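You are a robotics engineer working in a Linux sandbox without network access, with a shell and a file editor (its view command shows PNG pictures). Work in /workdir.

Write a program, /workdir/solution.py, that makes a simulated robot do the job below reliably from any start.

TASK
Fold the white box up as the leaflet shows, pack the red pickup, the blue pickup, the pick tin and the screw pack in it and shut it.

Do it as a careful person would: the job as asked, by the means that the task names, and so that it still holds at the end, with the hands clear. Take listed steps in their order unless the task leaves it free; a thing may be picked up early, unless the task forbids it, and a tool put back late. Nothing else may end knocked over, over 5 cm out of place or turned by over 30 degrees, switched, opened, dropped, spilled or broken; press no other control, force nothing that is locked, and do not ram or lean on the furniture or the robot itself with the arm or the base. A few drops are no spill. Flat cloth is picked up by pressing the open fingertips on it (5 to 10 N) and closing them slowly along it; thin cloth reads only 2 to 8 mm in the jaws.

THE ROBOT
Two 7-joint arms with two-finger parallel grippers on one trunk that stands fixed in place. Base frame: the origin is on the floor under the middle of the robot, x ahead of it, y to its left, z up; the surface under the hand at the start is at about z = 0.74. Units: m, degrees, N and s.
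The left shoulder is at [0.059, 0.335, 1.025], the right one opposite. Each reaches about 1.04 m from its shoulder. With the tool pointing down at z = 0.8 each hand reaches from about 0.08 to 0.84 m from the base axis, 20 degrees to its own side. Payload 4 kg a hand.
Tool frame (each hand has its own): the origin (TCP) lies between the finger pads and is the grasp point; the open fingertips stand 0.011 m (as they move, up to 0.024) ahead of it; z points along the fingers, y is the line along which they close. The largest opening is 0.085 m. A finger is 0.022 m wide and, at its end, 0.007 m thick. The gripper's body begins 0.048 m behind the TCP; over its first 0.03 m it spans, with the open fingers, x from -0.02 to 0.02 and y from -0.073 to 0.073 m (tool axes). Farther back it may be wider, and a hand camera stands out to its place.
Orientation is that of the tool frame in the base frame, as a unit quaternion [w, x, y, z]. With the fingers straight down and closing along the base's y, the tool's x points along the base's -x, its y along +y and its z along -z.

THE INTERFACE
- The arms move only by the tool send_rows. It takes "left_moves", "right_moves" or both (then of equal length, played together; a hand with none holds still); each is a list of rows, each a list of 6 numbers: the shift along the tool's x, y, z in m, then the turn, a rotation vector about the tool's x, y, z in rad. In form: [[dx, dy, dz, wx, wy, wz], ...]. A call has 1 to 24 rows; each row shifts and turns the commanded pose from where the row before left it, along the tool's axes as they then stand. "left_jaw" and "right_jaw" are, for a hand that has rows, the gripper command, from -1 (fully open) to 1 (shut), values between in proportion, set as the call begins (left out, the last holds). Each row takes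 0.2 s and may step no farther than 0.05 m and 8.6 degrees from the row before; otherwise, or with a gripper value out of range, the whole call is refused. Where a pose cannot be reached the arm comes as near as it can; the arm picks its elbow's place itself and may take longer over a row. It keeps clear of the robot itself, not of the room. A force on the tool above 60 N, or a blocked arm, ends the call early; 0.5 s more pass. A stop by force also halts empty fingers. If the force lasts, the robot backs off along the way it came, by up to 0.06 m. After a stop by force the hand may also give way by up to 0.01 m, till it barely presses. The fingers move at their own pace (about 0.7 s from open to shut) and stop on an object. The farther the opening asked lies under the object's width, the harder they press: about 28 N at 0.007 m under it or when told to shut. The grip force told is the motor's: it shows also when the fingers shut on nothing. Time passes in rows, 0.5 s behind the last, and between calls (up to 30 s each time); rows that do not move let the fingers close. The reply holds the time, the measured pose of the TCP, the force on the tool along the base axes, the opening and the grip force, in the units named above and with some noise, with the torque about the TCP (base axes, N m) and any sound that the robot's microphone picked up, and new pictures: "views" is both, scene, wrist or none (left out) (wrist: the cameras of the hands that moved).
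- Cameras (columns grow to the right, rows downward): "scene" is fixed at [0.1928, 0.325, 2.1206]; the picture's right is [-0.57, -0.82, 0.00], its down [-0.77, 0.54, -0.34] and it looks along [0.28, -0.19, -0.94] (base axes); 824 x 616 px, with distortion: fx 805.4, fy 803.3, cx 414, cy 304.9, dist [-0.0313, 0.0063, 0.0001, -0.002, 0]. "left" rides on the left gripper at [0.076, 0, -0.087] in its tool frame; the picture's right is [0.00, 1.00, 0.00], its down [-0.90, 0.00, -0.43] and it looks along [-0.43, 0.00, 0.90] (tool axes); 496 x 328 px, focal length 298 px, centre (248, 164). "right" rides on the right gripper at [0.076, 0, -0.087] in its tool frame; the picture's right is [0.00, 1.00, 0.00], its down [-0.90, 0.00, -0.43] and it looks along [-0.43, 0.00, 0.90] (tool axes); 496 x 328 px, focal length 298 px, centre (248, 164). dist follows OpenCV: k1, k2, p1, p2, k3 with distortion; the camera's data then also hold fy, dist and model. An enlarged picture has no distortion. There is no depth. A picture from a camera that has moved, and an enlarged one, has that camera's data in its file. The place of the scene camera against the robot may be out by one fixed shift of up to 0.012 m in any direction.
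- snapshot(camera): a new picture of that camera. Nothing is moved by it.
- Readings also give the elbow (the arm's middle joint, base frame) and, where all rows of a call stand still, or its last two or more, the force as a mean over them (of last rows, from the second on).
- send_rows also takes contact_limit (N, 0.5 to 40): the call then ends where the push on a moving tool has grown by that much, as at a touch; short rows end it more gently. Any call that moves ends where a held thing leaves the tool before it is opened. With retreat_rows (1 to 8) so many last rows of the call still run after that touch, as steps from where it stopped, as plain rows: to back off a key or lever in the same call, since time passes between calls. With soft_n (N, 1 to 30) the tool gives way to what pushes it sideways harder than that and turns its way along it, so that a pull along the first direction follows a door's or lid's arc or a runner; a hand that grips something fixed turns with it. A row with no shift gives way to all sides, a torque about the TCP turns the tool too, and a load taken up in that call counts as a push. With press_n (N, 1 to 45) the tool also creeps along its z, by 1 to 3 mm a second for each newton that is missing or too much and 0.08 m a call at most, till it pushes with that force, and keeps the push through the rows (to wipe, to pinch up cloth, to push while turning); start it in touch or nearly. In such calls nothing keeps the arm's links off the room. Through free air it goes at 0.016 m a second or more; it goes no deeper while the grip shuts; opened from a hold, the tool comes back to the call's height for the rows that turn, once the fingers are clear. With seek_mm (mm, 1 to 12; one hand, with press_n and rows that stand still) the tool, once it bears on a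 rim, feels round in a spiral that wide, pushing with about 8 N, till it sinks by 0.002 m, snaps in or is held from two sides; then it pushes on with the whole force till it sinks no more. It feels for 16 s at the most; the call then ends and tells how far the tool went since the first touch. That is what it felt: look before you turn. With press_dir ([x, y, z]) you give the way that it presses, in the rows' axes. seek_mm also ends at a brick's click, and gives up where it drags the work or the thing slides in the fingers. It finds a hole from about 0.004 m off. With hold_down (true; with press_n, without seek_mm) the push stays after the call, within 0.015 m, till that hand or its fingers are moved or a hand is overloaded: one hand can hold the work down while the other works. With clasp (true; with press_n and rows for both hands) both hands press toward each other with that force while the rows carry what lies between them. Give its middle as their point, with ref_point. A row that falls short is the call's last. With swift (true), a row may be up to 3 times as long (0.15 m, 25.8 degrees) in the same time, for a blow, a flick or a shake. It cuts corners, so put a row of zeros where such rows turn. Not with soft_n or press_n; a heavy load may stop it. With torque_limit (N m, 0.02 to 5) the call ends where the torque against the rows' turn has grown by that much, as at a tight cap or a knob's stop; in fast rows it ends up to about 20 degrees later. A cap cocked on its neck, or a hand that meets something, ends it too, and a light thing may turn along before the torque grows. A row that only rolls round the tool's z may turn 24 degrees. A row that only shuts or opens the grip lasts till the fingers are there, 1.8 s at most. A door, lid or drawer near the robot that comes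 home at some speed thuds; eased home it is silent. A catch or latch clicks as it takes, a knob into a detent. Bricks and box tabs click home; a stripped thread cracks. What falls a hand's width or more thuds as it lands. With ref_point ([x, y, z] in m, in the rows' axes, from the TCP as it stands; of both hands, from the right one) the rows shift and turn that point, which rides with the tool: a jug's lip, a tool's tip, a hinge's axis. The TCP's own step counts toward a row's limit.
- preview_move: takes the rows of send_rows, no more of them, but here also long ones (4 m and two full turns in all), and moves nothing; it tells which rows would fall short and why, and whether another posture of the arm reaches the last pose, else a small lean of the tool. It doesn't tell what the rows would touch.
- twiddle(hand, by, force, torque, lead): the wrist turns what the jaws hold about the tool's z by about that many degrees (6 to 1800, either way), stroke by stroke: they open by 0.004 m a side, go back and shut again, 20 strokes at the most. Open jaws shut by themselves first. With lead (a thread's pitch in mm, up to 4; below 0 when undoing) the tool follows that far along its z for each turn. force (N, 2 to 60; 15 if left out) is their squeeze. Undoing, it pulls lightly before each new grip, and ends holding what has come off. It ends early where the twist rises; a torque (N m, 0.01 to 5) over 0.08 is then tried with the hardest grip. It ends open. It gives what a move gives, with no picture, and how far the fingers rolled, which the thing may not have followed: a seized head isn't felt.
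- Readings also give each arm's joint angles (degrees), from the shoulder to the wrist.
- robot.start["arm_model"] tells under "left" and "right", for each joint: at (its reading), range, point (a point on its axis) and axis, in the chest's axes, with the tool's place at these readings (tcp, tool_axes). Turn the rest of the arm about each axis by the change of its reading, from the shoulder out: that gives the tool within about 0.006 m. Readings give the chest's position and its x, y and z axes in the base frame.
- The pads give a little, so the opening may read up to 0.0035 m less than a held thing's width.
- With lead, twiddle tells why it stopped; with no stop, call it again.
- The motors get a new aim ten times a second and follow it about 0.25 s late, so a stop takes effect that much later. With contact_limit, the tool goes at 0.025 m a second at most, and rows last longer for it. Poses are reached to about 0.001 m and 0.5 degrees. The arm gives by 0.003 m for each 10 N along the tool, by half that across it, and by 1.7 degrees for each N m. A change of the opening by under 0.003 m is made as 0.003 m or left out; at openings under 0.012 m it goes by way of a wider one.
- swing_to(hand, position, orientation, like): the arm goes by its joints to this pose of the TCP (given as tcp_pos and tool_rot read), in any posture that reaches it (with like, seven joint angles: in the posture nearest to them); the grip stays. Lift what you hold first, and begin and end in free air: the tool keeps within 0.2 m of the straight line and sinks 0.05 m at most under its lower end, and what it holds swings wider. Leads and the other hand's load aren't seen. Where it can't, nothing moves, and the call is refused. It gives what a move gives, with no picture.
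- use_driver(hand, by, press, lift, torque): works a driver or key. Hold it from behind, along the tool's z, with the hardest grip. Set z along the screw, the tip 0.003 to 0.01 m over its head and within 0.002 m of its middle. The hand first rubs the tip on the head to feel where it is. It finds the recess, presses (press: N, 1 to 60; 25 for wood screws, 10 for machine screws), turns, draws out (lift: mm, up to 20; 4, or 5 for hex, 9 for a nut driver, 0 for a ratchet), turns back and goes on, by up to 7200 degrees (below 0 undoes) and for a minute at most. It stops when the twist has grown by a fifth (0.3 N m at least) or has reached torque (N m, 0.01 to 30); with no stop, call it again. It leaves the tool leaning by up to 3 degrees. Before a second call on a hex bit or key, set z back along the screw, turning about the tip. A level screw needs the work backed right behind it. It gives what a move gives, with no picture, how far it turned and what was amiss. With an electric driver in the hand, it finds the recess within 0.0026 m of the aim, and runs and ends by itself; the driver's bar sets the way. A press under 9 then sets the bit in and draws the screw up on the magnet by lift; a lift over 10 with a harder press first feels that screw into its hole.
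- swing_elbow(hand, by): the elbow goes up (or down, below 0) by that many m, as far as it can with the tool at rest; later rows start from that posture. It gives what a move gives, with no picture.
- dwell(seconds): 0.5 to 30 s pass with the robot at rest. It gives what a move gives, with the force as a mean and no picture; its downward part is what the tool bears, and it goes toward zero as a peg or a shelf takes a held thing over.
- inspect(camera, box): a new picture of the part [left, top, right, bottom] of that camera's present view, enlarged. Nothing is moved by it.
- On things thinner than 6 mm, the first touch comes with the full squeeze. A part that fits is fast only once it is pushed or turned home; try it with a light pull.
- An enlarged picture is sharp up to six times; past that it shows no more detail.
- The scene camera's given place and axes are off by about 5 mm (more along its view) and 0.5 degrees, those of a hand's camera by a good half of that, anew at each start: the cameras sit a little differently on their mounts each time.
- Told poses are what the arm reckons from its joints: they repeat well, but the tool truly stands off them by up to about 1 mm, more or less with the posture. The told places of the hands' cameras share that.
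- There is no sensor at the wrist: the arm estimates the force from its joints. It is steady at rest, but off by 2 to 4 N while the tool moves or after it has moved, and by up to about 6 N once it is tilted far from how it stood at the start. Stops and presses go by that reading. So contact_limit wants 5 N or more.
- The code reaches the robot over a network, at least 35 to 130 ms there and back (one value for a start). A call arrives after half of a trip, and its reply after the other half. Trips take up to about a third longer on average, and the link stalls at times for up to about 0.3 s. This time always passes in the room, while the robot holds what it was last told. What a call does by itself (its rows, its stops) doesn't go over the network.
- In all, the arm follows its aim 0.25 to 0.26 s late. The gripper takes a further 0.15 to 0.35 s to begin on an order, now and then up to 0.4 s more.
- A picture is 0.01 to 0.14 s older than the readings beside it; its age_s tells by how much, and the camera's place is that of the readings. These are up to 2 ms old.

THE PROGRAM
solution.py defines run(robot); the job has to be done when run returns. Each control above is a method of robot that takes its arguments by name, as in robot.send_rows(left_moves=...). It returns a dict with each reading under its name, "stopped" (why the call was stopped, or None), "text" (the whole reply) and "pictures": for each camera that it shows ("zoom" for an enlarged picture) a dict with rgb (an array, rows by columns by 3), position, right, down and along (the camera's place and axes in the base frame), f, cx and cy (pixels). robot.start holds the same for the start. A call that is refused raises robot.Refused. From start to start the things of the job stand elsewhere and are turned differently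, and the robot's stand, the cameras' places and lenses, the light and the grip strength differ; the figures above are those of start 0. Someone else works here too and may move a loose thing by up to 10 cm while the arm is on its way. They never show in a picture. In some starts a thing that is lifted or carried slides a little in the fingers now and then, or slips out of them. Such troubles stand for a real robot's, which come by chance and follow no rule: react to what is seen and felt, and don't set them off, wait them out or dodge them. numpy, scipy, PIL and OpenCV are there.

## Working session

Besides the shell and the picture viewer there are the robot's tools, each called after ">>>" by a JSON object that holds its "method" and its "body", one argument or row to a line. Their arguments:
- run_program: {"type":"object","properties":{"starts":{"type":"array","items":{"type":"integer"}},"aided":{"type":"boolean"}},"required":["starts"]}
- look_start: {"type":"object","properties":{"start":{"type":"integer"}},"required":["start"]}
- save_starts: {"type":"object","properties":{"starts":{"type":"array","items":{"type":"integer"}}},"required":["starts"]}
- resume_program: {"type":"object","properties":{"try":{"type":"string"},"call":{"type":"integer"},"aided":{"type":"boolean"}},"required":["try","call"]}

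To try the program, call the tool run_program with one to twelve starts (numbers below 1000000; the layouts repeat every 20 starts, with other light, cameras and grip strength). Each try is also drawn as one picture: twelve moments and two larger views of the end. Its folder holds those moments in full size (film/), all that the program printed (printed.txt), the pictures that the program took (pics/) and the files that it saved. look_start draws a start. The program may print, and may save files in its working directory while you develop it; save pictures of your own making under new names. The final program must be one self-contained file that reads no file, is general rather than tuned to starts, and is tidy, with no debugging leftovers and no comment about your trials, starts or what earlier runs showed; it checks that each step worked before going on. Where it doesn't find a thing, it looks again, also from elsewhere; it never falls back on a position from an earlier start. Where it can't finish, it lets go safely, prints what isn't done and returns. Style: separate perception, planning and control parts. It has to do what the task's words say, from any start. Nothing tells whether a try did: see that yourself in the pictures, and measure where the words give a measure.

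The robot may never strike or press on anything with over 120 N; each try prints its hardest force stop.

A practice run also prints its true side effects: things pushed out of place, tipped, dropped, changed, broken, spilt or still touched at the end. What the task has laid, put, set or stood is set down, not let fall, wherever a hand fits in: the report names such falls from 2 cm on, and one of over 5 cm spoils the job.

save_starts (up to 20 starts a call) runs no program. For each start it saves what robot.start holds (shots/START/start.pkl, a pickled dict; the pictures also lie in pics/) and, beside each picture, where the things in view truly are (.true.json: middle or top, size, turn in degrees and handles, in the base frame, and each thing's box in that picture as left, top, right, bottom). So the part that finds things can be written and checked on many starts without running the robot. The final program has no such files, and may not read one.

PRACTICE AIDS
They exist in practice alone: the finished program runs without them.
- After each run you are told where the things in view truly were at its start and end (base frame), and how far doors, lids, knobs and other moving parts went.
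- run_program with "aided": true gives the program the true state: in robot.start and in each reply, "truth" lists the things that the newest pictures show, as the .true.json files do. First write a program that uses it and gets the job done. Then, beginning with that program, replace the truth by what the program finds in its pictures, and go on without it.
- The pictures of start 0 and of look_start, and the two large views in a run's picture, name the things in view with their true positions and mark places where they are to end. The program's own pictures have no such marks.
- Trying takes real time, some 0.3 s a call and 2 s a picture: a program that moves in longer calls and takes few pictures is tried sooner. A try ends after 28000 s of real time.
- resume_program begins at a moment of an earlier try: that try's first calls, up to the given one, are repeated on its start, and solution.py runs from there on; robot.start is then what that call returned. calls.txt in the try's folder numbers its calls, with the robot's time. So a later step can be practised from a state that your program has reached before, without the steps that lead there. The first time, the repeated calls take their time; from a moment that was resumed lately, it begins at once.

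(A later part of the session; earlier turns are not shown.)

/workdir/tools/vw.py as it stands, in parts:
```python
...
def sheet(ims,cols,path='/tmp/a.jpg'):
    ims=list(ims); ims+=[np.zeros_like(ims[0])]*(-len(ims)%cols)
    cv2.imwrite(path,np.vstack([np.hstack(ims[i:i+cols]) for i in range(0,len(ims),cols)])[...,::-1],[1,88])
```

```bash
cd /workdir && cat src/p3_control.py
```

```text
# --------------------------------------------------------------------------------------------
# Control: moving the arms
# --------------------------------------------------------------------------------------------

class Arms:
    """Sends tool paths to the robot. Poses are given in `frame`, which is a pose on the bench."""

    MOST_ROWS = 24
    MOST_STEP = 45.0
    MOST_TURN = 8.0

    def __init__(self, robot):
        self.robot = robot
        self.reading = robot.start
        self.frame = np.eye(4)
        self.aims = {hand: tool_pose(self.reading, hand) for hand in HANDS}
        self.models = {hand: ArmModel(robot.start, hand) for hand in HANDS}
        self.clicks = 0
        self.load = None    # the grasp of the thing in the right hand

    def aim(self, hand):
        return inv(self.frame) @ self.aims[hand]

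    def tip(self, hand):
        return apply(inv(self.frame) @ tool_pose(self.reading, hand), (0, 0, TIP))

    def lag(self, hand):
        """How far the fingertip stands off its aim."""
        return self.tip(hand) - apply(self.aim(hand), (0, 0, TIP))

    def width(self, hand):
        return self.reading[f'{hand}_width'] * 1000

    def force(self, hand):
        return self.frame[:3, :3].T @ self.reading[f'{hand}_wrist_force']

    def squeeze(self, hand):
        return self.reading[f'{hand}_finger_force']

    def take(self, reading):
        self.reading = reading
        self.clicks += sum(line.count('click') for line in reading['text'].splitlines() if 'heard' in line)

    def wait(self, seconds):
        self.take(self.robot.dwell(seconds=seconds))

    def grip(self, hand, opening):
        self.move({hand: [self.aim(hand)] * 2}, openings={hand: opening})

    def nudge(self, hand, x=0, y=0, z=0, **options):
        return self.move({hand: shift(x, y, z) @ self.aim(hand)}, **options)

    def withdraw(self, hand, distance):
        self.move({hand: backed_off(self.aim(hand), distance)}, step=20)

    def move(self, paths, step=40, openings=None, touch=None):
        """Follow a pose or a list of poses with each hand named. True if it ended at a touch of `touch` N."""
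        paths = {hand: [self.frame @ frame for frame in np.reshape(path, (-1, 4, 4))] for hand, path in paths.items()}
        rows = self._rows(paths, step)
        if not self._hands_clear(rows, openings or {}):
            raise Trouble('the hands would run into each other')
        return self._play(rows, openings or {}, touch)

    def travel(self, goals, height, openings=None, by_joints=False):
        """Go to these poses through the air, one hand after the other, with the fingertips at `height` or above."""
        openings = openings or {}
        paths = {hand: transit(hand, self.aims[hand], self.frame @ goal, height) for hand, goal in goals.items()}
        for order in (list(paths), list(paths)[::-1]):
            plan = {hand: [self.aims[hand]] * (len(paths[hand]) * place) + paths[hand]
                    for place, hand in enumerate(order)}
            if self._hands_clear(self._rows(plan, self.MOST_STEP), openings, 10):
                break
        else:
            raise Trouble("the hands are in each other's way")
        for hand in order:
            jaws = {hand: openings[hand]} if hand in openings else {}
            path = paths[hand]
            if by_joints or hand == 'left':
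                if norm(path[0][:3, 3] - self.aims[hand][:3, 3]) > 1:
                    self._play(self._rows({hand: path[:1]}, self.MOST_STEP), {}, None)
                self._swing(hand, path[1:-1])
                path = path[-1:]
            self._play(self._rows({hand: path}, self.MOST_STEP), jaws, None)

    def wound_up(self, hand):
        joints = self.reading[f'{hand}_joint angles']
        return abs(joints[4]) > MOST_FOREARM_ROLL + 15 or abs(joints[6]) > 172

    def unwind(self, hand, goal):
        """Swing to a pose in the posture from which the wrist can make all the job's turns."""
        self._swing_to(hand, goal, self.models[hand].upright_posture(goal, HOME_POSTURE))

    def _swing(self, hand, path):
        """Go along a path by the joints, with the elbow up and the forearm not turned over."""
        way, swing = difference(self.aims[hand], path[-1])
        stride = 1 if norm(way) > 300 or norm(swing) > 1.7 else 2 if norm(way) > 150 or norm(swing) > 0.6 else 4
        joints = np.array(self.reading[f'{hand}_joint angles'])
        for index, frame in enumerate(path, 1):
            joints = self.models[hand].upright_posture(frame, joints)
            if index % stride == 0:
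                self._swing_to(hand, frame, joints)

    def _swing_to(self, hand, frame, joints):
        x, y, z, w = Rotation.from_matrix(frame[:3, :3]).as_quat()
        self.take(self.robot.swing_to(hand=hand, position=((frame[:3, 3] + (0, 0, BENCH_HEIGHT)) / 1000).tolist(),
                                      orientation=[w, x, y, z], like=joints.tolist()))
        if self.reading['stopped']:
            self._resume_from_stop({}, 0)
            raise Trouble(f"the arm was stopped ({self.reading['stopped']})")
        self.aims[hand] = frame

    def _rows(self, paths, step):
        """Both hands' paths cut into equally many short steps, beginning with their present aims."""
        rows = {hand: [self.aims[hand]] for hand in paths}
        for index in range(max(map(len, paths.values()))):
            legs = {hand: (rows[hand][-1], path[min(index, len(path) - 1)]) for hand, path in paths.items()}
            count = max(max(norm(way) / step, np.degrees(norm(swing)) / self.MOST_TURN)
                        for way, swing in (difference(*leg) for leg in legs.values()))
            count = max(1, int(np.ceil(count - 1e-6)))
            for hand, leg in legs.items():
                rows[hand] += [blend(*leg, (k + 1) / count) for k in range(count)]
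        return rows

    def _hands_clear(self, rows, openings, margin=-3):
        count = len(next(iter(rows.values())))
        gaps = []
        for index in sorted({0, *range(count - 1, 0, -max(1, count // 16))}):
            state = [(rows[hand][index] if hand in rows else tool_pose(self.reading, hand),
                      openings.get(hand, self.width(hand))) for hand in HANDS]
            gaps.append(hand_gap(*state[0], *state[1]))
        return min(gaps) >= min(margin, gaps[0] - 3, max(gaps[-1], 0) - 3)

    def _play(self, rows, openings, touch):
        count = len(next(iter(rows.values()))) - 1
        done = 0
        while done < count:
            last = min(count, done + self.MOST_ROWS)
            call = {f'{hand}_jaw': float(np.clip(1 - 2 * opening / FULL_OPENING, -1, 1))
                    for hand, opening in openings.items()}
            for hand, frames in rows.items():
                frames = [self.aims[hand]] + frames[done + 1:last + 1]
                call[f'{hand}_moves'] = [np.concatenate(difference(a, b)) * (1e-3, 1e-3, 1e-3, 1, 1, 1)
                                         for a, b in zip(frames, frames[1:])]
                call[f'{hand}_moves'] = np.array(call[f'{hand}_moves']).tolist()
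            if touch:
                call['contact_limit'] = touch
            self.take(self.robot.send_rows(**call))
            reason = self.reading['stopped']
            if not reason:
                self.aims.update({hand: frames[last] for hand, frames in rows.items()})
                self._check_tracking(rows)
                done = last
                continue
            number = re.search(r'row (\d+)', reason)
            done = min(last, done + int(number.group(1))) if number else last
            self._resume_from_stop(rows, done)
            if 'held thing' in reason:
                if self.load:
                    raise Slip(f'the {self.load.item.name} has slipped out')
                rest = {hand: frames[min(done + 1, count):] for hand, frames in rows.items()}
                return self._play(self._rows(rest, self.MOST_STEP), openings, touch)
            if touch and 'changed' in reason:
                return True
            raise Trouble(f'the arm was stopped ({reason})')
        return False

    def _resume_from_stop(self, rows, row):
        """A stop takes both hands' aims back to about where the hands are."""
        for hand in HANDS:
            here = tool_pose(self.reading, hand)
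            if hand in rows:
                start, end = rows[hand][row - 1:row + 1]
                way = end[:3, 3] - start[:3, 3]
                if norm(way) > 0.1:
                    here = blend(start, end, (here[:3, 3] - start[:3, 3]) @ way / (way @ way))
            self.aims[hand] = here

    def _check_tracking(self, hands):
        for hand in hands:
            way, swing = difference(self.aims[hand], tool_pose(self.reading, hand))
            give = 1 + norm(self.force(hand)) / 40
            if norm(way) > 28 * give or np.degrees(norm(swing)) > 7 * give:
                self.aims[hand] = tool_pose(self.reading, hand)
                raise Trouble(f'the {hand} hand cannot follow its path')

    def touch_down(self, hand, depth):
        """Lower the fingertips till they touch something; their height then, or None."""
        return self.tip(hand)[2] if self.nudge(hand, z=-depth, step=2, touch=6) else None

    def press_down(self, hand, contact, force):
        """Push on what the fingers touch at the pose `contact`; the push stays till the hand is moved."""
        depth = force / 4.5
        for _ in range(2):
            self.move({hand: shift(z=-depth) @ contact}, step=4)
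            depth = np.clip(depth * force / max(self.force(hand)[2], 6), 3, 24)
        self.move({hand: shift(z=-depth) @ contact}, step=4)

    def lift_off(self, hand):
        """Take a hand that presses on the box's floor off it."""
        if self.tip(hand)[2] < 20:
            self.nudge(hand, z=45, step=10)
            self.aims[hand] = tool_pose(self.reading, hand)
```

```bash
cd /workdir && cat > tools/ends.py <<'EOF'
import sys,glob
from PIL import Image, ImageDraw
dirs=sorted(d for r in sys.argv[1:] for d in glob.glob(f'runs/{r}_start*'))
tiles=[]
for d in dirs:
    f=sorted(glob.glob(d+'/pics/*right.png'))[-1]
    im=Image.open(f).convert('RGB').resize((372,246)); ImageDraw.Draw(im).text((4,4),d.split('/')[-1],fill=(255,255,0)); tiles.append(im)
n=4; sheet=Image.new('RGB',(372*n,246*((len(tiles)+n-1)//n)))
for i,t in enumerate(tiles): sheet.paste(t,(372*(i%n),246*(i//n)))
sheet.save('/tmp/ends.png')
EOF
python3 tools/ends.py 095; ls runs/095_start67/pics | tail -40 | tr '\n' ' '
```

```text
299_left.json 299_left.png 305_right.json 305_right.png 318_right.json 318_right.png 321_right.json 321_right.png 327_right.json 327_right.png 334_right.json 334_right.png 342_right.json 342_right.png 348_right.json 348_right.png 365_right.json 365_right.png 368_right.json 368_right.png 381_right.json 381_right.png 394_left.json 394_left.png 399_left.json 399_left.png 405_right.json 405_right.png 420_right.json 420_right.png 432_right.json 432_right.png 438_left.json 438_left.png 458_right.json 458_right.png 478_right.json 478_right.png 481_right.json 481_right.png 
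```

View /tmp/ends.png

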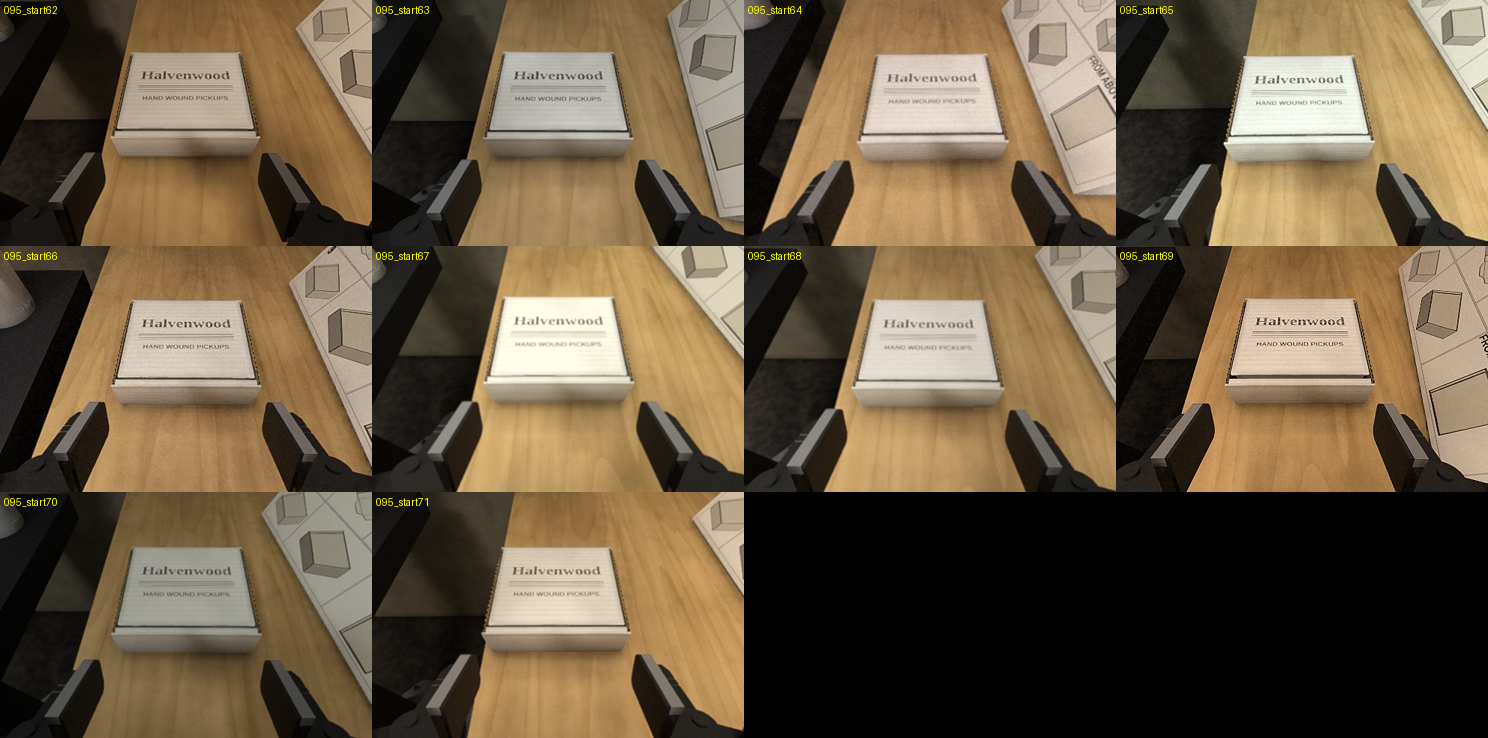

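```bash
cd /workdir
md5sum solution.py
```

```text
f094067060fe45357dfdb06bbc4cb1d9  solution.py
```

>>> {"method": "run_program", "body": {
  "starts": [72,73,74,75,76,77,78,79,80,81]
}}

```text
start 72: the program ran to its end; ended at 860 s after 407 calls; force stops 0; side effects: none; picture: runs/096_start72/film.png
truly, at the start (base frame, m): white box middle [0.481, 0.086, 0.741], turned -6.0 degrees; red pickup middle [0.384, -0.197, 0.75], turned 43.0 degrees; white box inside top [0.481, 0.087, 0.743], turned -6.0 degrees; blue pickup middle [0.476, -0.189, 0.75], turned -79.0 degrees; pick tin middle [0.603, -0.109, 0.749], turned 129.0 degrees; screw pack middle [0.591, -0.265, 0.749], turned 178.0 degrees; control pot middle [0.439, -0.391, 0.756], turned -82.0 degrees; cream dome knob middle [0.46, -0.325, 0.749], turned 90.0 degrees; control pot middle [0.509, -0.388, 0.756], turned -102.0 degrees; white box back wall middle [0.491, 0.186, 0.741], turned to -0.0 degrees (shut 90.0, open 0.0); cream dome knob middle [0.53, -0.325, 0.749], turned 90.0 degrees; white box right back ear middle [0.601, 0.174, 0.741], turned to 0.0 degrees (shut 90.0, open 0.0); control pot middle [0.579, -0.39, 0.756], turned -85.0 degrees; white box right side middle [0.591, 0.074, 0.741], turned to 0.0 degrees (shut 90.0, open 0.0); white box lid middle [0.501, 0.281, 0.741], turned to 0.0 degrees (shut 90.0, open 0.0); cream dome knob middle [0.6, -0.325, 0.749], turned 90.0 degrees
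truly, at the end (base frame, m): white box middle [0.474, 0.087, 0.741], turned 0.0 degrees; red pickup middle [0.443, 0.118, 0.753], turned -180.0 degrees; white box inside top [0.474, 0.089, 0.743], turned 0.0 degrees; blue pickup middle [0.441, 0.062, 0.753], turned 0.0 degrees; pick tin middle [0.521, 0.122, 0.752], turned -171.0 degrees; screw pack middle [0.521, 0.062, 0.752], turned -90.0 degrees; white box wall top middle [0.474, 0.014, 0.79], turned to 79.8 degrees (shut 90.0, open 0.0); white box front wall middle [0.474, 0.011, 0.766], turned to 89.5 degrees (shut 90.0, open 0.0); white box inner wall middle [0.474, 0.018, 0.767], turned to 99.2 degrees (shut 90.0, open 0.0); white box lid flap middle [0.474, 0.022, 0.769], turned to 86.8 degrees (shut 90.0, open 0.0); white box lid middle [0.474, 0.095, 0.789], turned to 92.9 degrees (shut 90.0, open 0.0); white box left lid wing middle [0.391, 0.091, 0.771], turned to 87.8 degrees (shut 90.0, open 0.0); white box left side middle [0.387, 0.087, 0.766], turned to 89.9 degrees (shut 90.0, open 0.0); white box right lid wing middle [0.556, 0.092, 0.771], turned to 87.7 degrees (shut 90.0, open 0.0); white box right side middle [0.56, 0.088, 0.766], turned to 89.2 degrees (shut 90.0, open 0.0); cream dome knob middle [0.46, -0.325, 0.749], turned 90.0 degrees
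truly, parts that move: white box back wall turns from 90 (shut) to 0 (open) degrees: -0 at the start, -1.4 to 90.5 on the way, 87.4 at the end; white box right back ear turns from 90 (shut) to 0 (open) degrees: 0 at the start, -3.5 to 147.2 on the way, 89.6 at the end; white box right side turns from 90 (shut) to 0 (open) degrees: 0 at the start, 0 to 136.2 on the way, 89.2 at the end; white box lid turns from 90 (shut) to 0 (open) degrees: 0 at the start, -0.7 to 92.9 on the way, 92.9 at the end; white box left back ear turns from 90 (shut) to 0 (open) degrees: 0 at the start, -2.8 to 146.2 on the way, 89.4 at the end; white box left lid wing turns from 90 (shut) to 0 (open) degrees: 0 at the start, -0.2 to 103.1 on the way, 87.8 at the end; white box inner wall turns from 90 (shut) to 0 (open) degrees: 0 at the start, -0.1 to 119.5 on the way, 99.2 at the end; white box wall top turns from 90 (shut) to 0 (open) degrees: -0 at the start, -0.3 to 81.6 on the way, 79.8 at the end
The box is folded, packed and shut.

start 73: the program ran to its end; ended at 965 s after 485 calls; force stops 0; side effects: none; picture: runs/096_start73/film.png
truly, at the start (base frame, m): white box middle [0.521, 0.29, 0.742], turned 28.0 degrees; red pickup middle [0.391, -0.134, 0.75], turned 72.0 degrees; white box inside top [0.52, 0.291, 0.743], turned 28.0 degrees; blue pickup middle [0.369, 0.05, 0.75], turned 69.0 degrees; pick tin middle [0.541, 0.041, 0.749], turned -62.0 degrees; screw pack middle [0.498, -0.083, 0.749], turned -134.0 degrees; cream dome knob middle [0.53, -0.175, 0.749], turned 90.0 degrees; cream dome knob middle [0.6, -0.175, 0.749], turned 90.0 degrees; cream dome knob middle [0.46, -0.175, 0.749], turned 90.0 degrees; control pot middle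 [0.509, -0.239, 0.756], turned -102.0 degrees; white box back wall middle [0.473, 0.379, 0.741], turned to 0.0 degrees (shut 90.0, open 0.0); control pot middle [0.579, -0.241, 0.756], turned -85.0 degrees; white box left side middle [0.423, 0.238, 0.742], turned to -0.0 degrees (shut 90.0, open 0.0); white box front wall middle [0.568, 0.201, 0.742], turned to -0.0 degrees (shut 90.0, open 0.0); control pot middle [0.439, -0.241, 0.756], turned -82.0 degrees; white box right side middle [0.618, 0.342, 0.742], turned to 0.0 degrees (shut 90.0, open 0.0)
truly, at the end (base frame, m): white box middle [0.423, 0.207, 0.741], turned 1.0 degrees; red pickup middle [0.39, 0.237, 0.753], turned -179.0 degrees; white box inside top [0.423, 0.209, 0.743], turned 1.0 degrees; blue pickup middle [0.392, 0.18, 0.753], turned -179.0 degrees; pick tin middle [0.468, 0.241, 0.752], turned 28.0 degrees; screw pack middle [0.472, 0.18, 0.752], turned -89.0 degrees; white box wall top middle [0.424, 0.134, 0.79], turned to 79.6 degrees (shut 90.0, open 0.0); white box front wall middle [0.424, 0.131, 0.766], turned to 89.5 degrees (shut 90.0, open 0.0); white box inner wall middle [0.424, 0.138, 0.767], turned to 99.4 degrees (shut 90.0, open 0.0); white box lid flap middle [0.424, 0.142, 0.769], turned to 87.3 degrees (shut 90.0, open 0.0); white box lid middle [0.423, 0.214, 0.789], turned to 92.5 degrees (shut 90.0, open 0.0); white box left lid wing middle [0.341, 0.21, 0.771], turned to 87.8 degrees (shut 90.0, open 0.0); white box right lid wing middle [0.506, 0.212, 0.771], turned to 87.7 degrees (shut 90.0, open 0.0); white box left side middle [0.337, 0.206, 0.766], turned to 89.8 degrees (shut 90.0, open 0.0); white box right side middle [0.51, 0.208, 0.766], turned to 89.2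 degrees (shut 90.0, open 0.0); cream dome knob middle [0.46, -0.175, 0.749], turned 90.0 degrees
truly, parts that move: white box back wall turns from 90 (shut) to 0 (open) degrees: 0 at the start, -1.5 to 90.5 on the way, 88 at the end; white box left side turns from 90 (shut) to 0 (open) degrees: -0 at the start, -0 to 136.3 on the way, 89.8 at the end; white box front wall turns from 90 (shut) to 0 (open) degrees: -0 at the start, -0 to 90.5 on the way, 89.5 at the end; white box right side turns from 90 (shut) to 0 (open) degrees: 0 at the start, 0 to 137.9 on the way, 89.2 at the end; white box left back ear turns from 90 (shut) to 0 (open) degrees: 0 at the start, -3.8 to 149.2 on the way, 89.5 at the end; white box left front ear turns from 90 (shut) to 0 (open) degrees: -0 at the start, -3.8 to 135.7 on the way, 89.6 at the end; white box left lid wing turns from 90 (shut) to 0 (open) degrees: 0 at the start, -0.1 to 103.2 on the way, 87.8 at the end; white box lid turns from 90 (shut) to 0 (open) degrees: 0 at the start, -0.8 to 92.5 on the way, 92.5 at the end
The box is folded, packed and shut.

start 74: the program ran to its end; ended at 907 s after 434 calls; force stops 0; side effects: none; picture: runs/096_start74/film.png
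truly, at the start (base frame, m): white box middle [0.545, 0.192, 0.741], turned 16.0 degrees; red pickup middle [0.448, -0.111, 0.75], turned 149.0 degrees; white box inside top [0.544, 0.194, 0.743], turned 16.0 degrees; blue pickup middle [0.622, -0.151, 0.75], turned 48.0 degrees; pick tin middle [0.65, -0.031, 0.749], turned -100.0 degrees; screw pack middle [0.759, -0.114, 0.749], turned -97.0 degrees; white box back wall middle [0.518, 0.289, 0.741], turned to -0.0 degrees (shut 90.0, open 0.0); white box left back ear middle [0.411, 0.259, 0.741], turned to 0.0 degrees (shut 90.0, open 0.0); white box left side middle [0.438, 0.163, 0.741], turned to 0.0 degrees (shut 90.0, open 0.0); cream dome knob middle [0.51, -0.225, 0.749], turned 90.0 degrees; white box lid middle [0.492, 0.381, 0.741], turned to 0.0 degrees (shut 90.0, open 0.0); white box left lid wing middle [0.395, 0.357, 0.741], turned to 0.0 degrees (shut 90.0, open 0.0); cream dome knob middle [0.58, -0.225, 0.749], turned 90.0 degrees; control pot middle [0.489, -0.291, 0.756], turned -82.0 degrees; control pot middle [0.559, -0.288, 0.756], turned -102.0 degrees; white box right back ear middle [0.624, 0.319, 0.741], turned to 0.0 degrees (shut 90.0, open 0.0)
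truly, at the end (base frame, m): white box middle [0.468, 0.118, 0.741], turned 0.0 degrees; red pickup middle [0.441, 0.15, 0.753], turned 179.0 degrees; white box inside top [0.468, 0.12, 0.743], turned 0.0 degrees; blue pickup middle [0.436, 0.094, 0.753], turned 179.0 degrees; pick tin middle [0.517, 0.153, 0.752], turned -42.0 degrees; screw pack middle [0.516, 0.089, 0.752], turned -90.0 degrees; white box wall top middle [0.467, 0.045, 0.79], turned to 79.5 degrees (shut 90.0, open 0.0); white box front wall middle [0.467, 0.041, 0.766], turned to 89.5 degrees (shut 90.0, open 0.0); white box lid flap middle [0.467, 0.053, 0.771], turned to 87.4 degrees (shut 90.0, open 0.0); white box inner wall middle [0.467, 0.048, 0.767], turned to 99.5 degrees (shut 90.0, open 0.0); white box lid middle [0.468, 0.125, 0.79], turned to 92.2 degrees (shut 90.0, open 0.0); white box left lid wing middle [0.385, 0.123, 0.772], turned to 87.8 degrees (shut 90.0, open 0.0); white box right lid wing middle [0.551, 0.121, 0.772], turned to 87.6 degrees (shut 90.0, open 0.0); white box left side middle [0.381, 0.119, 0.766], turned to 89.8 degrees (shut 90.0, open 0.0); cream dome knob middle [0.51, -0.225, 0.749], turned 90.0 degrees; white box right side middle [0.555, 0.117, 0.766], turned to 89.1 degrees (shut 90.0, open 0.0)
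truly, parts that move: white box back wall turns from 90 (shut) to 0 (open) degrees: -0 at the start, -1.4 to 90.4 on the way, 87.4 at the end; white box left back ear turns from 90 (shut) to 0 (open) degrees: 0 at the start, -4.8 to 145 on the way, 89.4 at the end; white box left side turns from 90 (shut) to 0 (open) degrees: 0 at the start, 0 to 136.8 on the way, 89.8 at the end; white box lid turns from 90 (shut) to 0 (open) degrees: 0 at the start, -0.6 to 92.2 on the way, 92.2 at the end; white box left lid wing turns from 90 (shut) to 0 (open) degrees: 0 at the start, -0.1 to 104.3 on the way, 87.8 at the end; white box right back ear turns from 90 (shut) to 0 (open) degrees: 0 at the start, -4.5 to 147.9 on the way, 89.7 at the end; white box left front ear turns from 90 (shut) to 0 (open) degrees: -0 at the start, -4.8 to 133.4 on the way, 89.6 at the end; white box lid flap turns from 90 (shut) to 0 (open) degrees: 0 at the start, -1.1 to 107.2 on the way, 87.4 at the end
The box is folded, packed and shut.

start 75: the program ran to its end; ended at 904 s after 432 calls; force stops 0; side effects: none; picture: runs/096_start75/film.png
truly, at the start (base frame, m): white box middle [0.509, 0.165, 0.741], turned 20.0 degrees; red pickup middle [0.753, -0.116, 0.75], turned 92.0 degrees; white box inside top [0.508, 0.166, 0.743], turned 20.0 degrees; blue pickup middle [0.561, -0.058, 0.75], turned 159.0 degrees; pick tin middle [0.666, -0.041, 0.749], turned -124.0 degrees; screw pack middle [0.486, -0.172, 0.749], turned -156.0 degrees; cream dome knob middle [0.51, -0.225, 0.749], turned 90.0 degrees; control pot middle [0.489, -0.291, 0.756], turned -82.0 degrees; control pot middle [0.559, -0.288, 0.756], turned -102.0 degrees; cream dome knob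 middle [0.58, -0.225, 0.749], turned 90.0 degrees; control pot middle [0.629, -0.29, 0.756], turned -85.0 degrees; cream dome knob middle [0.65, -0.225, 0.749], turned 90.0 degrees; white box back wall middle [0.475, 0.26, 0.741], turned to -0.0 degrees (shut 90.0, open 0.0); white box right side middle [0.613, 0.202, 0.741], turned to 0.0 degrees (shut 90.0, open 0.0); white box right back ear middle [0.579, 0.296, 0.741], turned to 0.0 degrees (shut 90.0, open 0.0); jack socket middle [0.695, -0.29, 0.755], turned -96.0 degrees
truly, at the end (base frame, m): white box middle [0.469, 0.119, 0.741], turned 0.0 degrees; red pickup middle [0.439, 0.147, 0.753], turned 180.0 degrees; white box inside top [0.469, 0.121, 0.743], turned 0.0 degrees; blue pickup middle [0.436, 0.091, 0.753], turned -180.0 degrees; pick tin middle [0.513, 0.151, 0.752], turned -63.0 degrees; screw pack middle [0.519, 0.089, 0.752], turned -90.0 degrees; white box wall top middle [0.469, 0.045, 0.79], turned to 80.0 degrees (shut 90.0, open 0.0); white box front wall middle [0.469, 0.042, 0.766], turned to 89.5 degrees (shut 90.0, open 0.0); white box inner wall middle [0.469, 0.049, 0.767], turned to 99.1 degrees (shut 90.0, open 0.0); white box lid flap middle [0.469, 0.054, 0.769], turned to 86.9 degrees (shut 90.0, open 0.0); white box lid middle [0.469, 0.126, 0.789], turned to 92.8 degrees (shut 90.0, open 0.0); cream dome knob middle [0.51, -0.225, 0.749], turned 90.0 degrees; white box right lid wing middle [0.552, 0.123, 0.771], turned to 87.7 degrees (shut 90.0, open 0.0); white box left lid wing middle [0.387, 0.123, 0.771], turned to 87.8 degrees (shut 90.0, open 0.0); white box right side middle [0.556, 0.119, 0.766], turned to 89.2 degrees (shut 90.0, open 0.0); white box left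 side middle [0.383, 0.119, 0.766], turned to 89.9 degrees (shut 90.0, open 0.0)
truly, parts that move: white box back wall turns from 90 (shut) to 0 (open) degrees: -0 at the start, -1.4 to 90.5 on the way, 87.4 at the end; white box right side turns from 90 (shut) to 0 (open) degrees: 0 at the start, 0 to 138 on the way, 89.2 at the end; white box right back ear turns from 90 (shut) to 0 (open) degrees: 0 at the start, -7.2 to 143.7 on the way, 89.7 at the end; white box left back ear turns from 90 (shut) to 0 (open) degrees: 0 at the start, -1 to 151.2 on the way, 89.4 at the end; white box left lid wing turns from 90 (shut) to 0 (open) degrees: 0 at the start, 0 to 103.2 on the way, 87.8 at the end; white box left side turns from 90 (shut) to 0 (open) degrees: 0 at the start, 0 to 134.7 on the way, 89.9 at the end; white box lid turns from 90 (shut) to 0 (open) degrees: -0 at the start, -0.6 to 92.8 on the way, 92.8 at the end; white box lid flap turns from 90 (shut) to 0 (open) degrees: 0 at the start, -0.9 to 106.8 on the way, 86.9 at the end
The box is folded, packed and shut.

start 76: the program ran to its end; ended at 894 s after 408 calls; force stops 0; side effects: none; picture: runs/096_start76/film.png
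truly, at the start (base frame, m): white box middle [0.452, 0.087, 0.741], turned -7.0 degrees; red pickup middle [0.404, -0.241, 0.75], turned 117.0 degrees; white box inside top [0.453, 0.089, 0.743], turned -7.0 degrees; blue pickup middle [0.626, -0.144, 0.75], turned 111.0 degrees; pick tin middle [0.508, -0.267, 0.749], turned 6.0 degrees; screw pack middle [0.676, -0.25, 0.749], turned 130.0 degrees; cream dome knob middle [0.53, -0.375, 0.749], turned 90.0 degrees; cream dome knob middle [0.46, -0.375, 0.749], turned 90.0 degrees; cream dome knob middle [0.6, -0.375, 0.749], turned 90.0 degrees; control pot middle [0.509, -0.438, 0.756], turned -102.0 degrees; control pot middle [0.579, -0.44, 0.756], turned -85.0 degrees; control pot middle [0.439, -0.441, 0.756], turned -82.0 degrees; jack socket middle [0.645, -0.44, 0.755], turned -96.0 degrees; white box right side middle [0.562, 0.074, 0.741], turned to 0.0 degrees (shut 90.0, open 0.0); bare control plate middle [0.62, -0.6, 0.758], turned -90.0 degrees; white box right front ear middle [0.55, -0.028, 0.741], turned to -0.0 degrees (shut 90.0, open 0.0)
truly, at the end (base frame, m): white box middle [0.462, 0.055, 0.741], turned -1.0 degrees; red pickup middle [0.432, 0.087, 0.753], turned 179.0 degrees; white box inside top [0.462, 0.057, 0.743], turned -1.0 degrees; blue pickup middle [0.43, 0.03, 0.753], turned 179.0 degrees; pick tin middle [0.508, 0.089, 0.752], turned 64.0 degrees; screw pack middle [0.51, 0.027, 0.752], turned 90.0 degrees; white box wall top middle [0.461, -0.018, 0.79], turned to 80.9 degrees (shut 90.0, open 0.0); white box front wall middle [0.461, -0.022, 0.766], turned to 89.5 degrees (shut 90.0, open 0.0); white box inner wall middle [0.461, -0.015, 0.767], turned to 98.1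 degrees (shut 90.0, open 0.0); white box lid flap middle [0.461, -0.01, 0.77], turned to 86.9 degrees (shut 90.0, open 0.0); white box lid middle [0.462, 0.062, 0.789], turned to 92.7 degrees (shut 90.0, open 0.0); white box left lid wing middle [0.379, 0.06, 0.771], turned to 87.8 degrees (shut 90.0, open 0.0); white box right lid wing middle [0.545, 0.058, 0.771], turned to 87.7 degrees (shut 90.0, open 0.0); white box left side middle [0.375, 0.056, 0.766], turned to 89.8 degrees (shut 90.0, open 0.0); white box right side middle [0.549, 0.054, 0.766], turned to 89.2 degrees (shut 90.0, open 0.0); white box back wall middle [0.463, 0.133, 0.766], turned to 87.4 degrees (shut 90.0, open 0.0)
truly, parts that move: white box right side turns from 90 (shut) to 0 (open) degrees: 0 at the start, 0 to 137.2 on the way, 89.2 at the end; white box right front ear turns from 90 (shut) to 0 (open) degrees: -0 at the start, -5.5 to 135.2 on the way, 89.6 at the end; white box left lid wing turns from 90 (shut) to 0 (open) degrees: 0 at the start, 0 to 103.2 on the way, 87.8 at the end; white box back wall turns from 90 (shut) to 0 (open) degrees: -0 at the start, -1.4 to 90.5 on the way, 87.4 at the end; white box left back ear turns from 90 (shut) to 0 (open) degrees: 0 at the start, -2.5 to 147.5 on the way, 89.4 at the end; white box lid turns from 90 (shut) to 0 (open) degrees: 0 at the start, -0.7 to 92.7 on the way, 92.7 at the end; white box inner wall turns from 90 (shut) to 0 (open) degrees: 0 at the start, -0.6 to 111.2 on the way, 98.1 at the end; white box wall top turns from 90 (shut) to 0 (open) degrees: -0 at the start, -0.5 to 97.9 on the way, 80.9 at the end
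The box is folded, packed and shut.

start 77: the program ran to its end; ended at 1078 s after 526 calls; force stops 0; side effects: none; picture: runs/096_start77/film.png
truly, at the start (base frame, m): white box middle [0.511, 0.097, 0.741], turned 23.0 degrees; red pickup middle [0.434, -0.125, 0.75], turned -154.0 degrees; white box inside top [0.51, 0.098, 0.743], turned 23.0 degrees; blue pickup middle [0.685, -0.156, 0.75], turned -119.0 degrees; pick tin middle [0.595, -0.142, 0.749], turned -152.0 degrees; screw pack middle [0.511, -0.214, 0.749], turned -134.0 degrees; cream dome knob middle [0.51, -0.275, 0.749], turned 90.0 degrees; cream dome knob middle [0.58, -0.275, 0.749], turned 90.0 degrees; control pot middle [0.489, -0.341, 0.756], turned -82.0 degrees; control pot middle [0.559, -0.339, 0.756], turned -102.0 degrees; cream dome knob middle [0.65, -0.275, 0.749], turned 90.0 degrees; control pot middle [0.629, -0.341, 0.756], turned -85.0 degrees; white box left side middle [0.409, 0.053, 0.741], turned to 0.0 degrees (shut 90.0, open 0.0); white box left front ear middle [0.449, -0.041, 0.741], turned to -0.0 degrees (shut 90.0, open 0.0); white box inner wall middle [0.572, -0.046, 0.741], turned to 0.0 degrees (shut 90.0, open 0.0); white box left back ear middle [0.37, 0.146, 0.741], turned to 0.0 degrees (shut 90.0, open 0.0)
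truly, at the end (base frame, m): white box middle [0.469, 0.109, 0.741], turned 0.0 degrees; red pickup middle [0.44, 0.139, 0.753], turned 0.0 degrees; white box inside top [0.469, 0.111, 0.743], turned 0.0 degrees; blue pickup middle [0.437, 0.084, 0.753], turned -1.0 degrees; pick tin middle [0.513, 0.143, 0.752], turned -81.0 degrees; screw pack middle [0.518, 0.077, 0.752], turned -91.0 degrees; white box wall top middle [0.468, 0.036, 0.79], turned to 79.5 degrees (shut 90.0, open 0.0); white box front wall middle [0.468, 0.032, 0.766], turned to 89.5 degrees (shut 90.0, open 0.0); white box inner wall middle [0.468, 0.04, 0.767], turned to 99.6 degrees (shut 90.0, open 0.0); white box lid flap middle [0.469, 0.044, 0.769], turned to 86.8 degrees (shut 90.0, open 0.0); white box lid middle [0.469, 0.116, 0.789], turned to 92.8 degrees (shut 90.0, open 0.0); white box left lid wing middle [0.386, 0.114, 0.771], turned to 87.8 degrees (shut 90.0, open 0.0); white box right lid wing middle [0.552, 0.113, 0.771], turned to 87.7 degrees (shut 90.0, open 0.0); white box left side middle [0.382, 0.11, 0.766], turned to 89.9 degrees (shut 90.0, open 0.0); white box right side middle [0.556, 0.109, 0.766], turned to 89.2 degrees (shut 90.0, open 0.0); cream dome knob middle [0.51, -0.275, 0.749], turned 90.0 degrees
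truly, parts that move: white box left side turns from 90 (shut) to 0 (open) degrees: 0 at the start, 0 to 135.5 on the way, 89.9 at the end; white box left front ear turns from 90 (shut) to 0 (open) degrees: -0 at the start, -2.3 to 140.6 on the way, 89.6 at the end; white box inner wall turns from 90 (shut) to 0 (open) degrees: 0 at the start, -0.7 to 111.2 on the way, 99.6 at the end; white box left back ear turns from 90 (shut) to 0 (open) degrees: 0 at the start, -2.2 to 143 on the way, 89.4 at the end; white box lid turns from 90 (shut) to 0 (open) degrees: -0 at the start, -0.8 to 92.8 on the way, 92.8 at the end; white box left lid wing turns from 90 (shut) to 0 (open) degrees: 0 at the start, 0 to 103.5 on the way, 87.8 at the end; white box back wall turns from 90 (shut) to 0 (open) degrees: -0 at the start, -1.4 to 90.5 on the way, 87.4 at the end; white box lid flap turns from 90 (shut) to 0 (open) degrees: 0 at the start, 0 to 107.8 on the way, 86.8 at the end
The box is folded, packed and shut.

start 78: the program ran to its end; ended at 717 s after 295 calls; force stops 0; side effects: none; picture: runs/096_start78/film.png
truly, at the start (base frame, m): white box middle [0.379, 0.129, 0.741], turned 3.0 degrees; red pickup middle [0.281, -0.121, 0.75], turned 131.0 degrees; white box inside top [0.379, 0.131, 0.743], turned 3.0 degrees; blue pickup middle [0.324, -0.251, 0.75], turned -91.0 degrees; pick tin middle [0.583, -0.21, 0.749], turned 43.0 degrees; screw pack middle [0.471, -0.182, 0.749], turned 174.0 degrees; box leaflet middle [0.622, 0.109, 0.873], turned -90.0 degrees; jack socket middle [0.545, -0.39, 0.755], turned -96.0 degrees; cream dome knob middle [0.5, -0.325, 0.749], turned 90.0 degrees; control pot middle [0.479, -0.39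, 0.756], turned -85.0 degrees; white box right side middle [0.49, 0.134, 0.741], turned to 0.0 degrees (shut 90.0, open 0.0); cream dome knob middle [0.43, -0.325, 0.749], turned 90.0 degrees; control pot middle [0.409, -0.388, 0.756], turned -102.0 degrees; white box right front ear middle [0.494, 0.031, 0.741], turned to -0.0 degrees (shut 90.0, open 0.0); control plate leaflet middle [0.694, -0.55, 0.873], turned -90.0 degrees; white box right back ear middle [0.485, 0.234, 0.741], turned to 0.0 degrees (shut 90.0, open 0.0)
truly, at the end (base frame, m): white box middle [0.356, 0.108, 0.742], turned 1.0 degrees; red pickup middle [0.318, -0.109, 0.759], turned 139.0 degrees; white box inside top [0.356, 0.109, 0.743], turned 1.0 degrees; blue pickup middle [0.324, -0.251, 0.75], turned -91.0 degrees; pick tin middle [0.583, -0.21, 0.749], turned 43.0 degrees; screw pack middle [0.471, -0.182, 0.749], turned 174.0 degrees; white box left back ear middle [0.261, 0.206, 0.765], turned to -0.7 degrees (shut 90.0, open 0.0); white box back wall middle [0.354, 0.208, 0.742], turned to 0.0 degrees (shut 90.0, open 0.0); white box right back ear middle [0.447, 0.21, 0.765], turned to -0.8 degrees (shut 90.0, open 0.0); white box inner wall middle [0.36, -0.047, 0.742], turned to -0.0 degrees (shut 90.0, open 0.0); white box left side middle [0.264, 0.106, 0.765], turned to 76.1 degrees (shut 90.0, open 0.0); white box wall top middle [0.359, -0.02, 0.742], turned to -0.2 degrees (shut 90.0, open 0.0); white box left front ear middle [0.293, 0.026, 0.772], turned to 77.1 degrees (shut 90.0, open 0.0); white box right front ear middle [0.423, 0.03, 0.772], turned to 78.3 degrees (shut 90.0, open 0.0); white box right side middle [0.449, 0.11, 0.765], turned to 75.1 degrees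 (shut 90.0, open 0.0); white box lid middle [0.351, 0.304, 0.741], turned to -0.0 degrees (shut 90.0, open 0.0)
truly, parts that move: white box right side turns from 90 (shut) to 0 (open) degrees: 0 at the start, 0 to 137.2 on the way, 75.1 at the end; white box right front ear turns from 90 (shut) to 0 (open) degrees: -0 at the start, -5.6 to 136.5 on the way, 78.3 at the end; white box right back ear turns from 90 (shut) to 0 (open) degrees: 0 at the start, -5.6 to 0 on the way, -0.8 at the end; white box back wall turns from 90 (shut) to 0 (open) degrees: -0 at the start, -0 to -0 on the way, 0 at the end; white box lid turns from 90 (shut) to 0 (open) degrees: 0 at the start, 0 to 0 on the way, -0 at the end; white box right lid wing turns from 90 (shut) to 0 (open) degrees: 0 at the start, 0 to 0 on the way, 0 at the end; white box inner wall turns from 90 (shut) to 0 (open) degrees: 0 at the start, -0.4 to 9.8 on the way, -0 at the end; white box left back ear turns from 90 (shut) to 0 (open) degrees: 0 at the start, -6.9 to 0 on the way, -0.7 at the end
Trouble while trying to raise the front wall and lock the inner wall: the arm was stopped (stopped in row 2 (left hand): the arm was blocked (upper arm on something outside); the commanded pose is now the measured one).
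Trouble while trying to raise the front wall and lock the inner wall: the front wall does not rise.
Trouble while trying to raise the front wall and lock the inner wall: the arm was stopped (stopped in row 1 (left hand): the arm was blocked (upper arm on something outside); the commanded pose is now the measured one).
Stopped: the robot could not raise the front wall and lock the inner wall. Not done: raise the front wall and lock the inner wall; fold the back ears in; raise the back wall and fold the wings and the tuck flap; pack the things; shut the lid

start 79: the program ran to its end; ended at 811 s after 380 calls; force stops 0; side effects: none; picture: runs/096_start79/film.png
truly, at the start (base frame, m): white box middle [0.453, 0.209, 0.741], turned 16.0 degrees; red pickup middle [0.325, -0.202, 0.75], turned 153.0 degrees; white box inside top [0.453, 0.21, 0.743], turned 16.0 degrees; blue pickup middle [0.71, -0.092, 0.75], turned -160.0 degrees; pick tin middle [0.464, -0.043, 0.749], turned 15.0 degrees; screw pack middle [0.483, -0.128, 0.749], turned -32.0 degrees; cream dome knob middle [0.55, -0.225, 0.749], turned 90.0 degrees; cream dome knob middle [0.48, -0.225, 0.749], turned 90.0 degrees; cream dome knob middle [0.41, -0.225, 0.749], turned 90.0 degrees; control pot middle [0.529, -0.29, 0.756], turned -85.0 degrees; white box back wall middle [0.425, 0.305, 0.741], turned to -0.0 degrees (shut 90.0, open 0.0); jack socket middle [0.595, -0.29, 0.755], turned -96.0 degrees; control pot middle [0.459, -0.288, 0.756], turned -102.0 degrees; white box right side middle [0.56, 0.239, 0.741], turned to 0.0 degrees (shut 90.0, open 0.0); white box right back ear middle [0.532, 0.336, 0.741], turned to 0.0 degrees (shut 90.0, open 0.0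); box leaflet middle [0.721, 0.229, 0.873], turned -85.0 degrees
truly, at the end (base frame, m): white box middle [0.452, 0.119, 0.741], turned 0.0 degrees; red pickup middle [0.418, 0.15, 0.753], turned -179.0 degrees; white box inside top [0.452, 0.121, 0.743], turned 0.0 degrees; blue pickup middle [0.419, 0.094, 0.753], turned 0.0 degrees; pick tin middle [0.498, 0.154, 0.752], turned 76.0 degrees; screw pack middle [0.501, 0.095, 0.752], turned -89.0 degrees; white box wall top middle [0.452, 0.046, 0.79], turned to 79.5 degrees (shut 90.0, open 0.0); white box front wall middle [0.452, 0.042, 0.766], turned to 89.5 degrees (shut 90.0, open 0.0); white box inner wall middle [0.452, 0.049, 0.767], turned to 99.5 degrees (shut 90.0, open 0.0); white box lid flap middle [0.452, 0.054, 0.77], turned to 87.0 degrees (shut 90.0, open 0.0); white box lid middle [0.452, 0.126, 0.789], turned to 92.6 degrees (shut 90.0, open 0.0); cream dome knob middle [0.48, -0.225, 0.749], turned 90.0 degrees; white box right lid wing middle [0.534, 0.123, 0.771], turned to 87.6 degrees (shut 90.0, open 0.0); cream dome knob middle [0.41, -0.225, 0.749], turned 90.0 degrees; white box left lid wing middle [0.369, 0.123, 0.771], turned to 87.8 degrees (shut 90.0, open 0.0); white box right side middle [0.538, 0.119, 0.766], turned to 89.2 degrees (shut 90.0, open 0.0)
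truly, parts that move: white box back wall turns from 90 (shut) to 0 (open) degrees: -0 at the start, -1.4 to 90.5 on the way, 87.4 at the end; white box right side turns from 90 (shut) to 0 (open) degrees: 0 at the start, 0 to 137.9 on the way, 89.2 at the end; white box right back ear turns from 90 (shut) to 0 (open) degrees: 0 at the start, -7.1 to 145.4 on the way, 89.7 at the end; white box inner wall turns from 90 (shut) to 0 (open) degrees: 0 at the start, -0.5 to 109.1 on the way, 99.5 at the end; white box wall top turns from 90 (shut) to 0 (open) degrees: -0 at the start, -0 to 96.6 on the way, 79.5 at the end; white box left side turns from 90 (shut) to 0 (open) degrees: 0 at the start, 0 to 136.7 on the way, 90.1 at the end; white box left back ear turns from 90 (shut) to 0 (open) degrees: 0 at the start, -4.5 to 149.1 on the way, 89.4 at the end; white box front wall turns from 90 (shut) to 0 (open) degrees: -0 at the start, -0 to 90.6 on the way, 89.5 at the end
The box is folded, packed and shut.

start 80: the program ran to its end; ended at 1059 s after 542 calls; force stops 0; side effects: none; picture: runs/096_start80/film.png
truly, at the start (base frame, m): white box middle [0.558, 0.232, 0.741], turned -12.0 degrees; red pickup middle [0.457, -0.095, 0.75], turned -103.0 degrees; white box inside top [0.558, 0.234, 0.743], turned -12.0 degrees; blue pickup middle [0.612, -0.009, 0.75], turned -60.0 degrees; pick tin middle [0.552, -0.117, 0.749], turned 26.0 degrees; screw pack middle [0.803, -0.082, 0.749], turned -120.0 degrees; cream dome knob middle [0.51, -0.225, 0.749], turned 90.0 degrees; cream dome knob middle [0.58, -0.225, 0.749], turned 90.0 degrees; cream dome knob middle [0.65, -0.225, 0.749], turned 90.0 degrees; control pot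 middle [0.489, -0.291, 0.756], turned -82.0 degrees; control pot middle [0.559, -0.288, 0.756], turned -102.0 degrees; control pot middle [0.629, -0.29, 0.756], turned -85.0 degrees; white box left front ear middle [0.428, 0.155, 0.741], turned to -0.0 degrees (shut 90.0, open 0.0); white box left side middle [0.449, 0.255, 0.741], turned to 0.0 degrees (shut 90.0, open 0.0); jack socket middle [0.695, -0.29, 0.755], turned -96.0 degrees; white box front wall middle [0.537, 0.133, 0.741], turned to -0.0 degrees (shut 90.0, open 0.0)
truly, at the end (base frame, m): white box middle [0.471, 0.138, 0.741], turned 0.0 degrees; red pickup middle [0.44, 0.168, 0.753], turned 0.0 degrees; white box inside top [0.471, 0.14, 0.743], turned 0.0 degrees; blue pickup middle [0.438, 0.111, 0.753], turned 0.0 degrees; pick tin middle [0.514, 0.17, 0.752], turned 82.0 degrees; screw pack middle [0.519, 0.11, 0.752], turned -90.0 degrees; white box wall top middle [0.471, 0.065, 0.79], turned to 79.5 degrees (shut 90.0, open 0.0); white box front wall middle [0.471, 0.061, 0.766], turned to 89.5 degrees (shut 90.0, open 0.0); white box inner wall middle [0.471, 0.068, 0.767], turned to 99.5 degrees (shut 90.0, open 0.0); white box lid flap middle [0.471, 0.073, 0.768], turned to 86.7 degrees (shut 90.0, open 0.0); white box lid middle [0.471, 0.145, 0.789], turned to 93.0 degrees (shut 90.0, open 0.0); white box left lid wing middle [0.388, 0.142, 0.77], turned to 87.8 degrees (shut 90.0, open 0.0); white box left side middle [0.384, 0.138, 0.766], turned to 89.8 degrees (shut 90.0, open 0.0); white box right lid wing middle [0.554, 0.142, 0.77], turned to 87.7 degrees (shut 90.0, open 0.0); white box right side middle [0.558, 0.138, 0.766], turned to 89.3 degrees (shut 90.0, open 0.0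); white box back wall middle [0.471, 0.216, 0.766], turned to 87.6 degrees (shut 90.0, open 0.0)
truly, parts that move: white box left front ear turns from 90 (shut) to 0 (open) degrees: -0 at the start, -2.4 to 135.3 on the way, 89.6 at the end; white box left side turns from 90 (shut) to 0 (open) degrees: 0 at the start, 0 to 135.6 on the way, 89.8 at the end; white box front wall turns from 90 (shut) to 0 (open) degrees: -0 at the start, -0 to 90.5 on the way, 89.5 at the end; white box inner wall turns from 90 (shut) to 0 (open) degrees: 0 at the start, 0 to 110.6 on the way, 99.5 at the end; white box left back ear turns from 90 (shut) to 0 (open) degrees: 0 at the start, -2.4 to 148 on the way, 89.4 at the end; white box wall top turns from 90 (shut) to 0 (open) degrees: -0 at the start, -0 to 97.8 on the way, 79.5 at the end; white box back wall turns from 90 (shut) to 0 (open) degrees: -0 at the start, -1.4 to 90.5 on the way, 87.6 at the end; white box left lid wing turns from 90 (shut) to 0 (open) degrees: 0 at the start, -0.1 to 102.5 on the way, 87.8 at the end
The box is folded, packed and shut.

start 81: the program ran to its end; ended at 841 s after 390 calls; force stops 0; side effects: none; picture: runs/096_start81/film.png
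truly, at the start (base frame, m): white box middle [0.449, 0.265, 0.741], turned 1.0 degrees; red pickup middle [0.398, -0.108, 0.75], turned 76.0 degrees; white box inside top [0.449, 0.267, 0.743], turned 1.0 degrees; blue pickup middle [0.392, 0.035, 0.75], turned 104.0 degrees; pick tin middle [0.692, -0.027, 0.749], turned 80.0 degrees; screw pack middle [0.517, -0.022, 0.749], turned 7.0 degrees; cream dome knob middle [0.53, -0.175, 0.749], turned 90.0 degrees; cream dome knob middle [0.46, -0.175, 0.749], turned 90.0 degrees; cream dome knob middle [0.6, -0.175, 0.749], turned 90.0 degrees; control pot middle [0.509, -0.238, 0.756], turned -102.0 degrees; control pot middle [0.579, -0.24, 0.756], turned -85.0 degrees; white box right back ear middle [0.557, 0.368, 0.741], turned to 0.0 degrees (shut 90.0, open 0.0); control pot middle [0.439, -0.241, 0.756], turned -82.0 degrees; white box right lid wing middle [0.544, 0.467, 0.741], turned to 0.0 degrees (shut 90.0, open 0.0); jack socket middle [0.645, -0.24, 0.755], turned -96.0 degrees; white box back wall middle [0.446, 0.366, 0.741], turned to -0.0 degrees (shut 90.0, open 0.0)
truly, at the end (base frame, m): white box middle [0.466, 0.12, 0.741], turned 0.0 degrees; red pickup middle [0.435, 0.151, 0.753], turned -180.0 degrees; white box inside top [0.466, 0.122, 0.743], turned 0.0 degrees; blue pickup middle [0.433, 0.094, 0.753], turned -180.0 degrees; pick tin middle [0.507, 0.155, 0.752], turned -9.0 degrees; screw pack middle [0.513, 0.094, 0.752], turned 91.0 degrees; white box wall top middle [0.466, 0.046, 0.79], turned to 79.3 degrees (shut 90.0, open 0.0); white box front wall middle [0.466, 0.043, 0.766], turned to 89.5 degrees (shut 90.0, open 0.0); white box lid flap middle [0.466, 0.055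, 0.771], turned to 87.3 degrees (shut 90.0, open 0.0); white box inner wall middle [0.466, 0.05, 0.767], turned to 99.7 degrees (shut 90.0, open 0.0); cream dome knob middle [0.46, -0.175, 0.749], turned 90.0 degrees; cream dome knob middle [0.53, -0.175, 0.749], turned 90.0 degrees; white box lid middle [0.466, 0.127, 0.79], turned to 92.3 degrees (shut 90.0, open 0.0); white box left lid wing middle [0.383, 0.124, 0.772], turned to 87.8 degrees (shut 90.0, open 0.0); white box right lid wing middle [0.548, 0.124, 0.772], turned to 87.6 degrees (shut 90.0, open 0.0); white box left side middle [0.379, 0.12, 0.766], turned to 89.9 degrees (shut 90.0, open 0.0)
truly, parts that move: white box right back ear turns from 90 (shut) to 0 (open) degrees: 0 at the start, -7.3 to 145 on the way, 89.6 at the end; white box right lid wing turns from 90 (shut) to 0 (open) degrees: 0 at the start, -0.3 to 103.6 on the way, 87.6 at the end; white box back wall turns from 90 (shut) to 0 (open) degrees: -0 at the start, -1.3 to 90.5 on the way, 87.3 at the end; white box left side turns from 90 (shut) to 0 (open) degrees: 0 at the start, 0 to 135.4 on the way, 89.9 at the end; white box front wall turns from 90 (shut) to 0 (open) degrees: -0 at the start, -0 to 90.6 on the way, 89.5 at the end; white box left front ear turns from 90 (shut) to 0 (open) degrees: -0 at the start, -2.1 to 134.9 on the way, 89.6 at the end; white box wall top turns from 90 (shut) to 0 (open) degrees: -0 at the start, -0 to 83.8 on the way, 79.3 at the end; white box inner wall turns from 90 (shut) to 0 (open) degrees: 0 at the start, 0 to 113.3 on the way, 99.7 at the end
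The box is folded, packed and shut.
```

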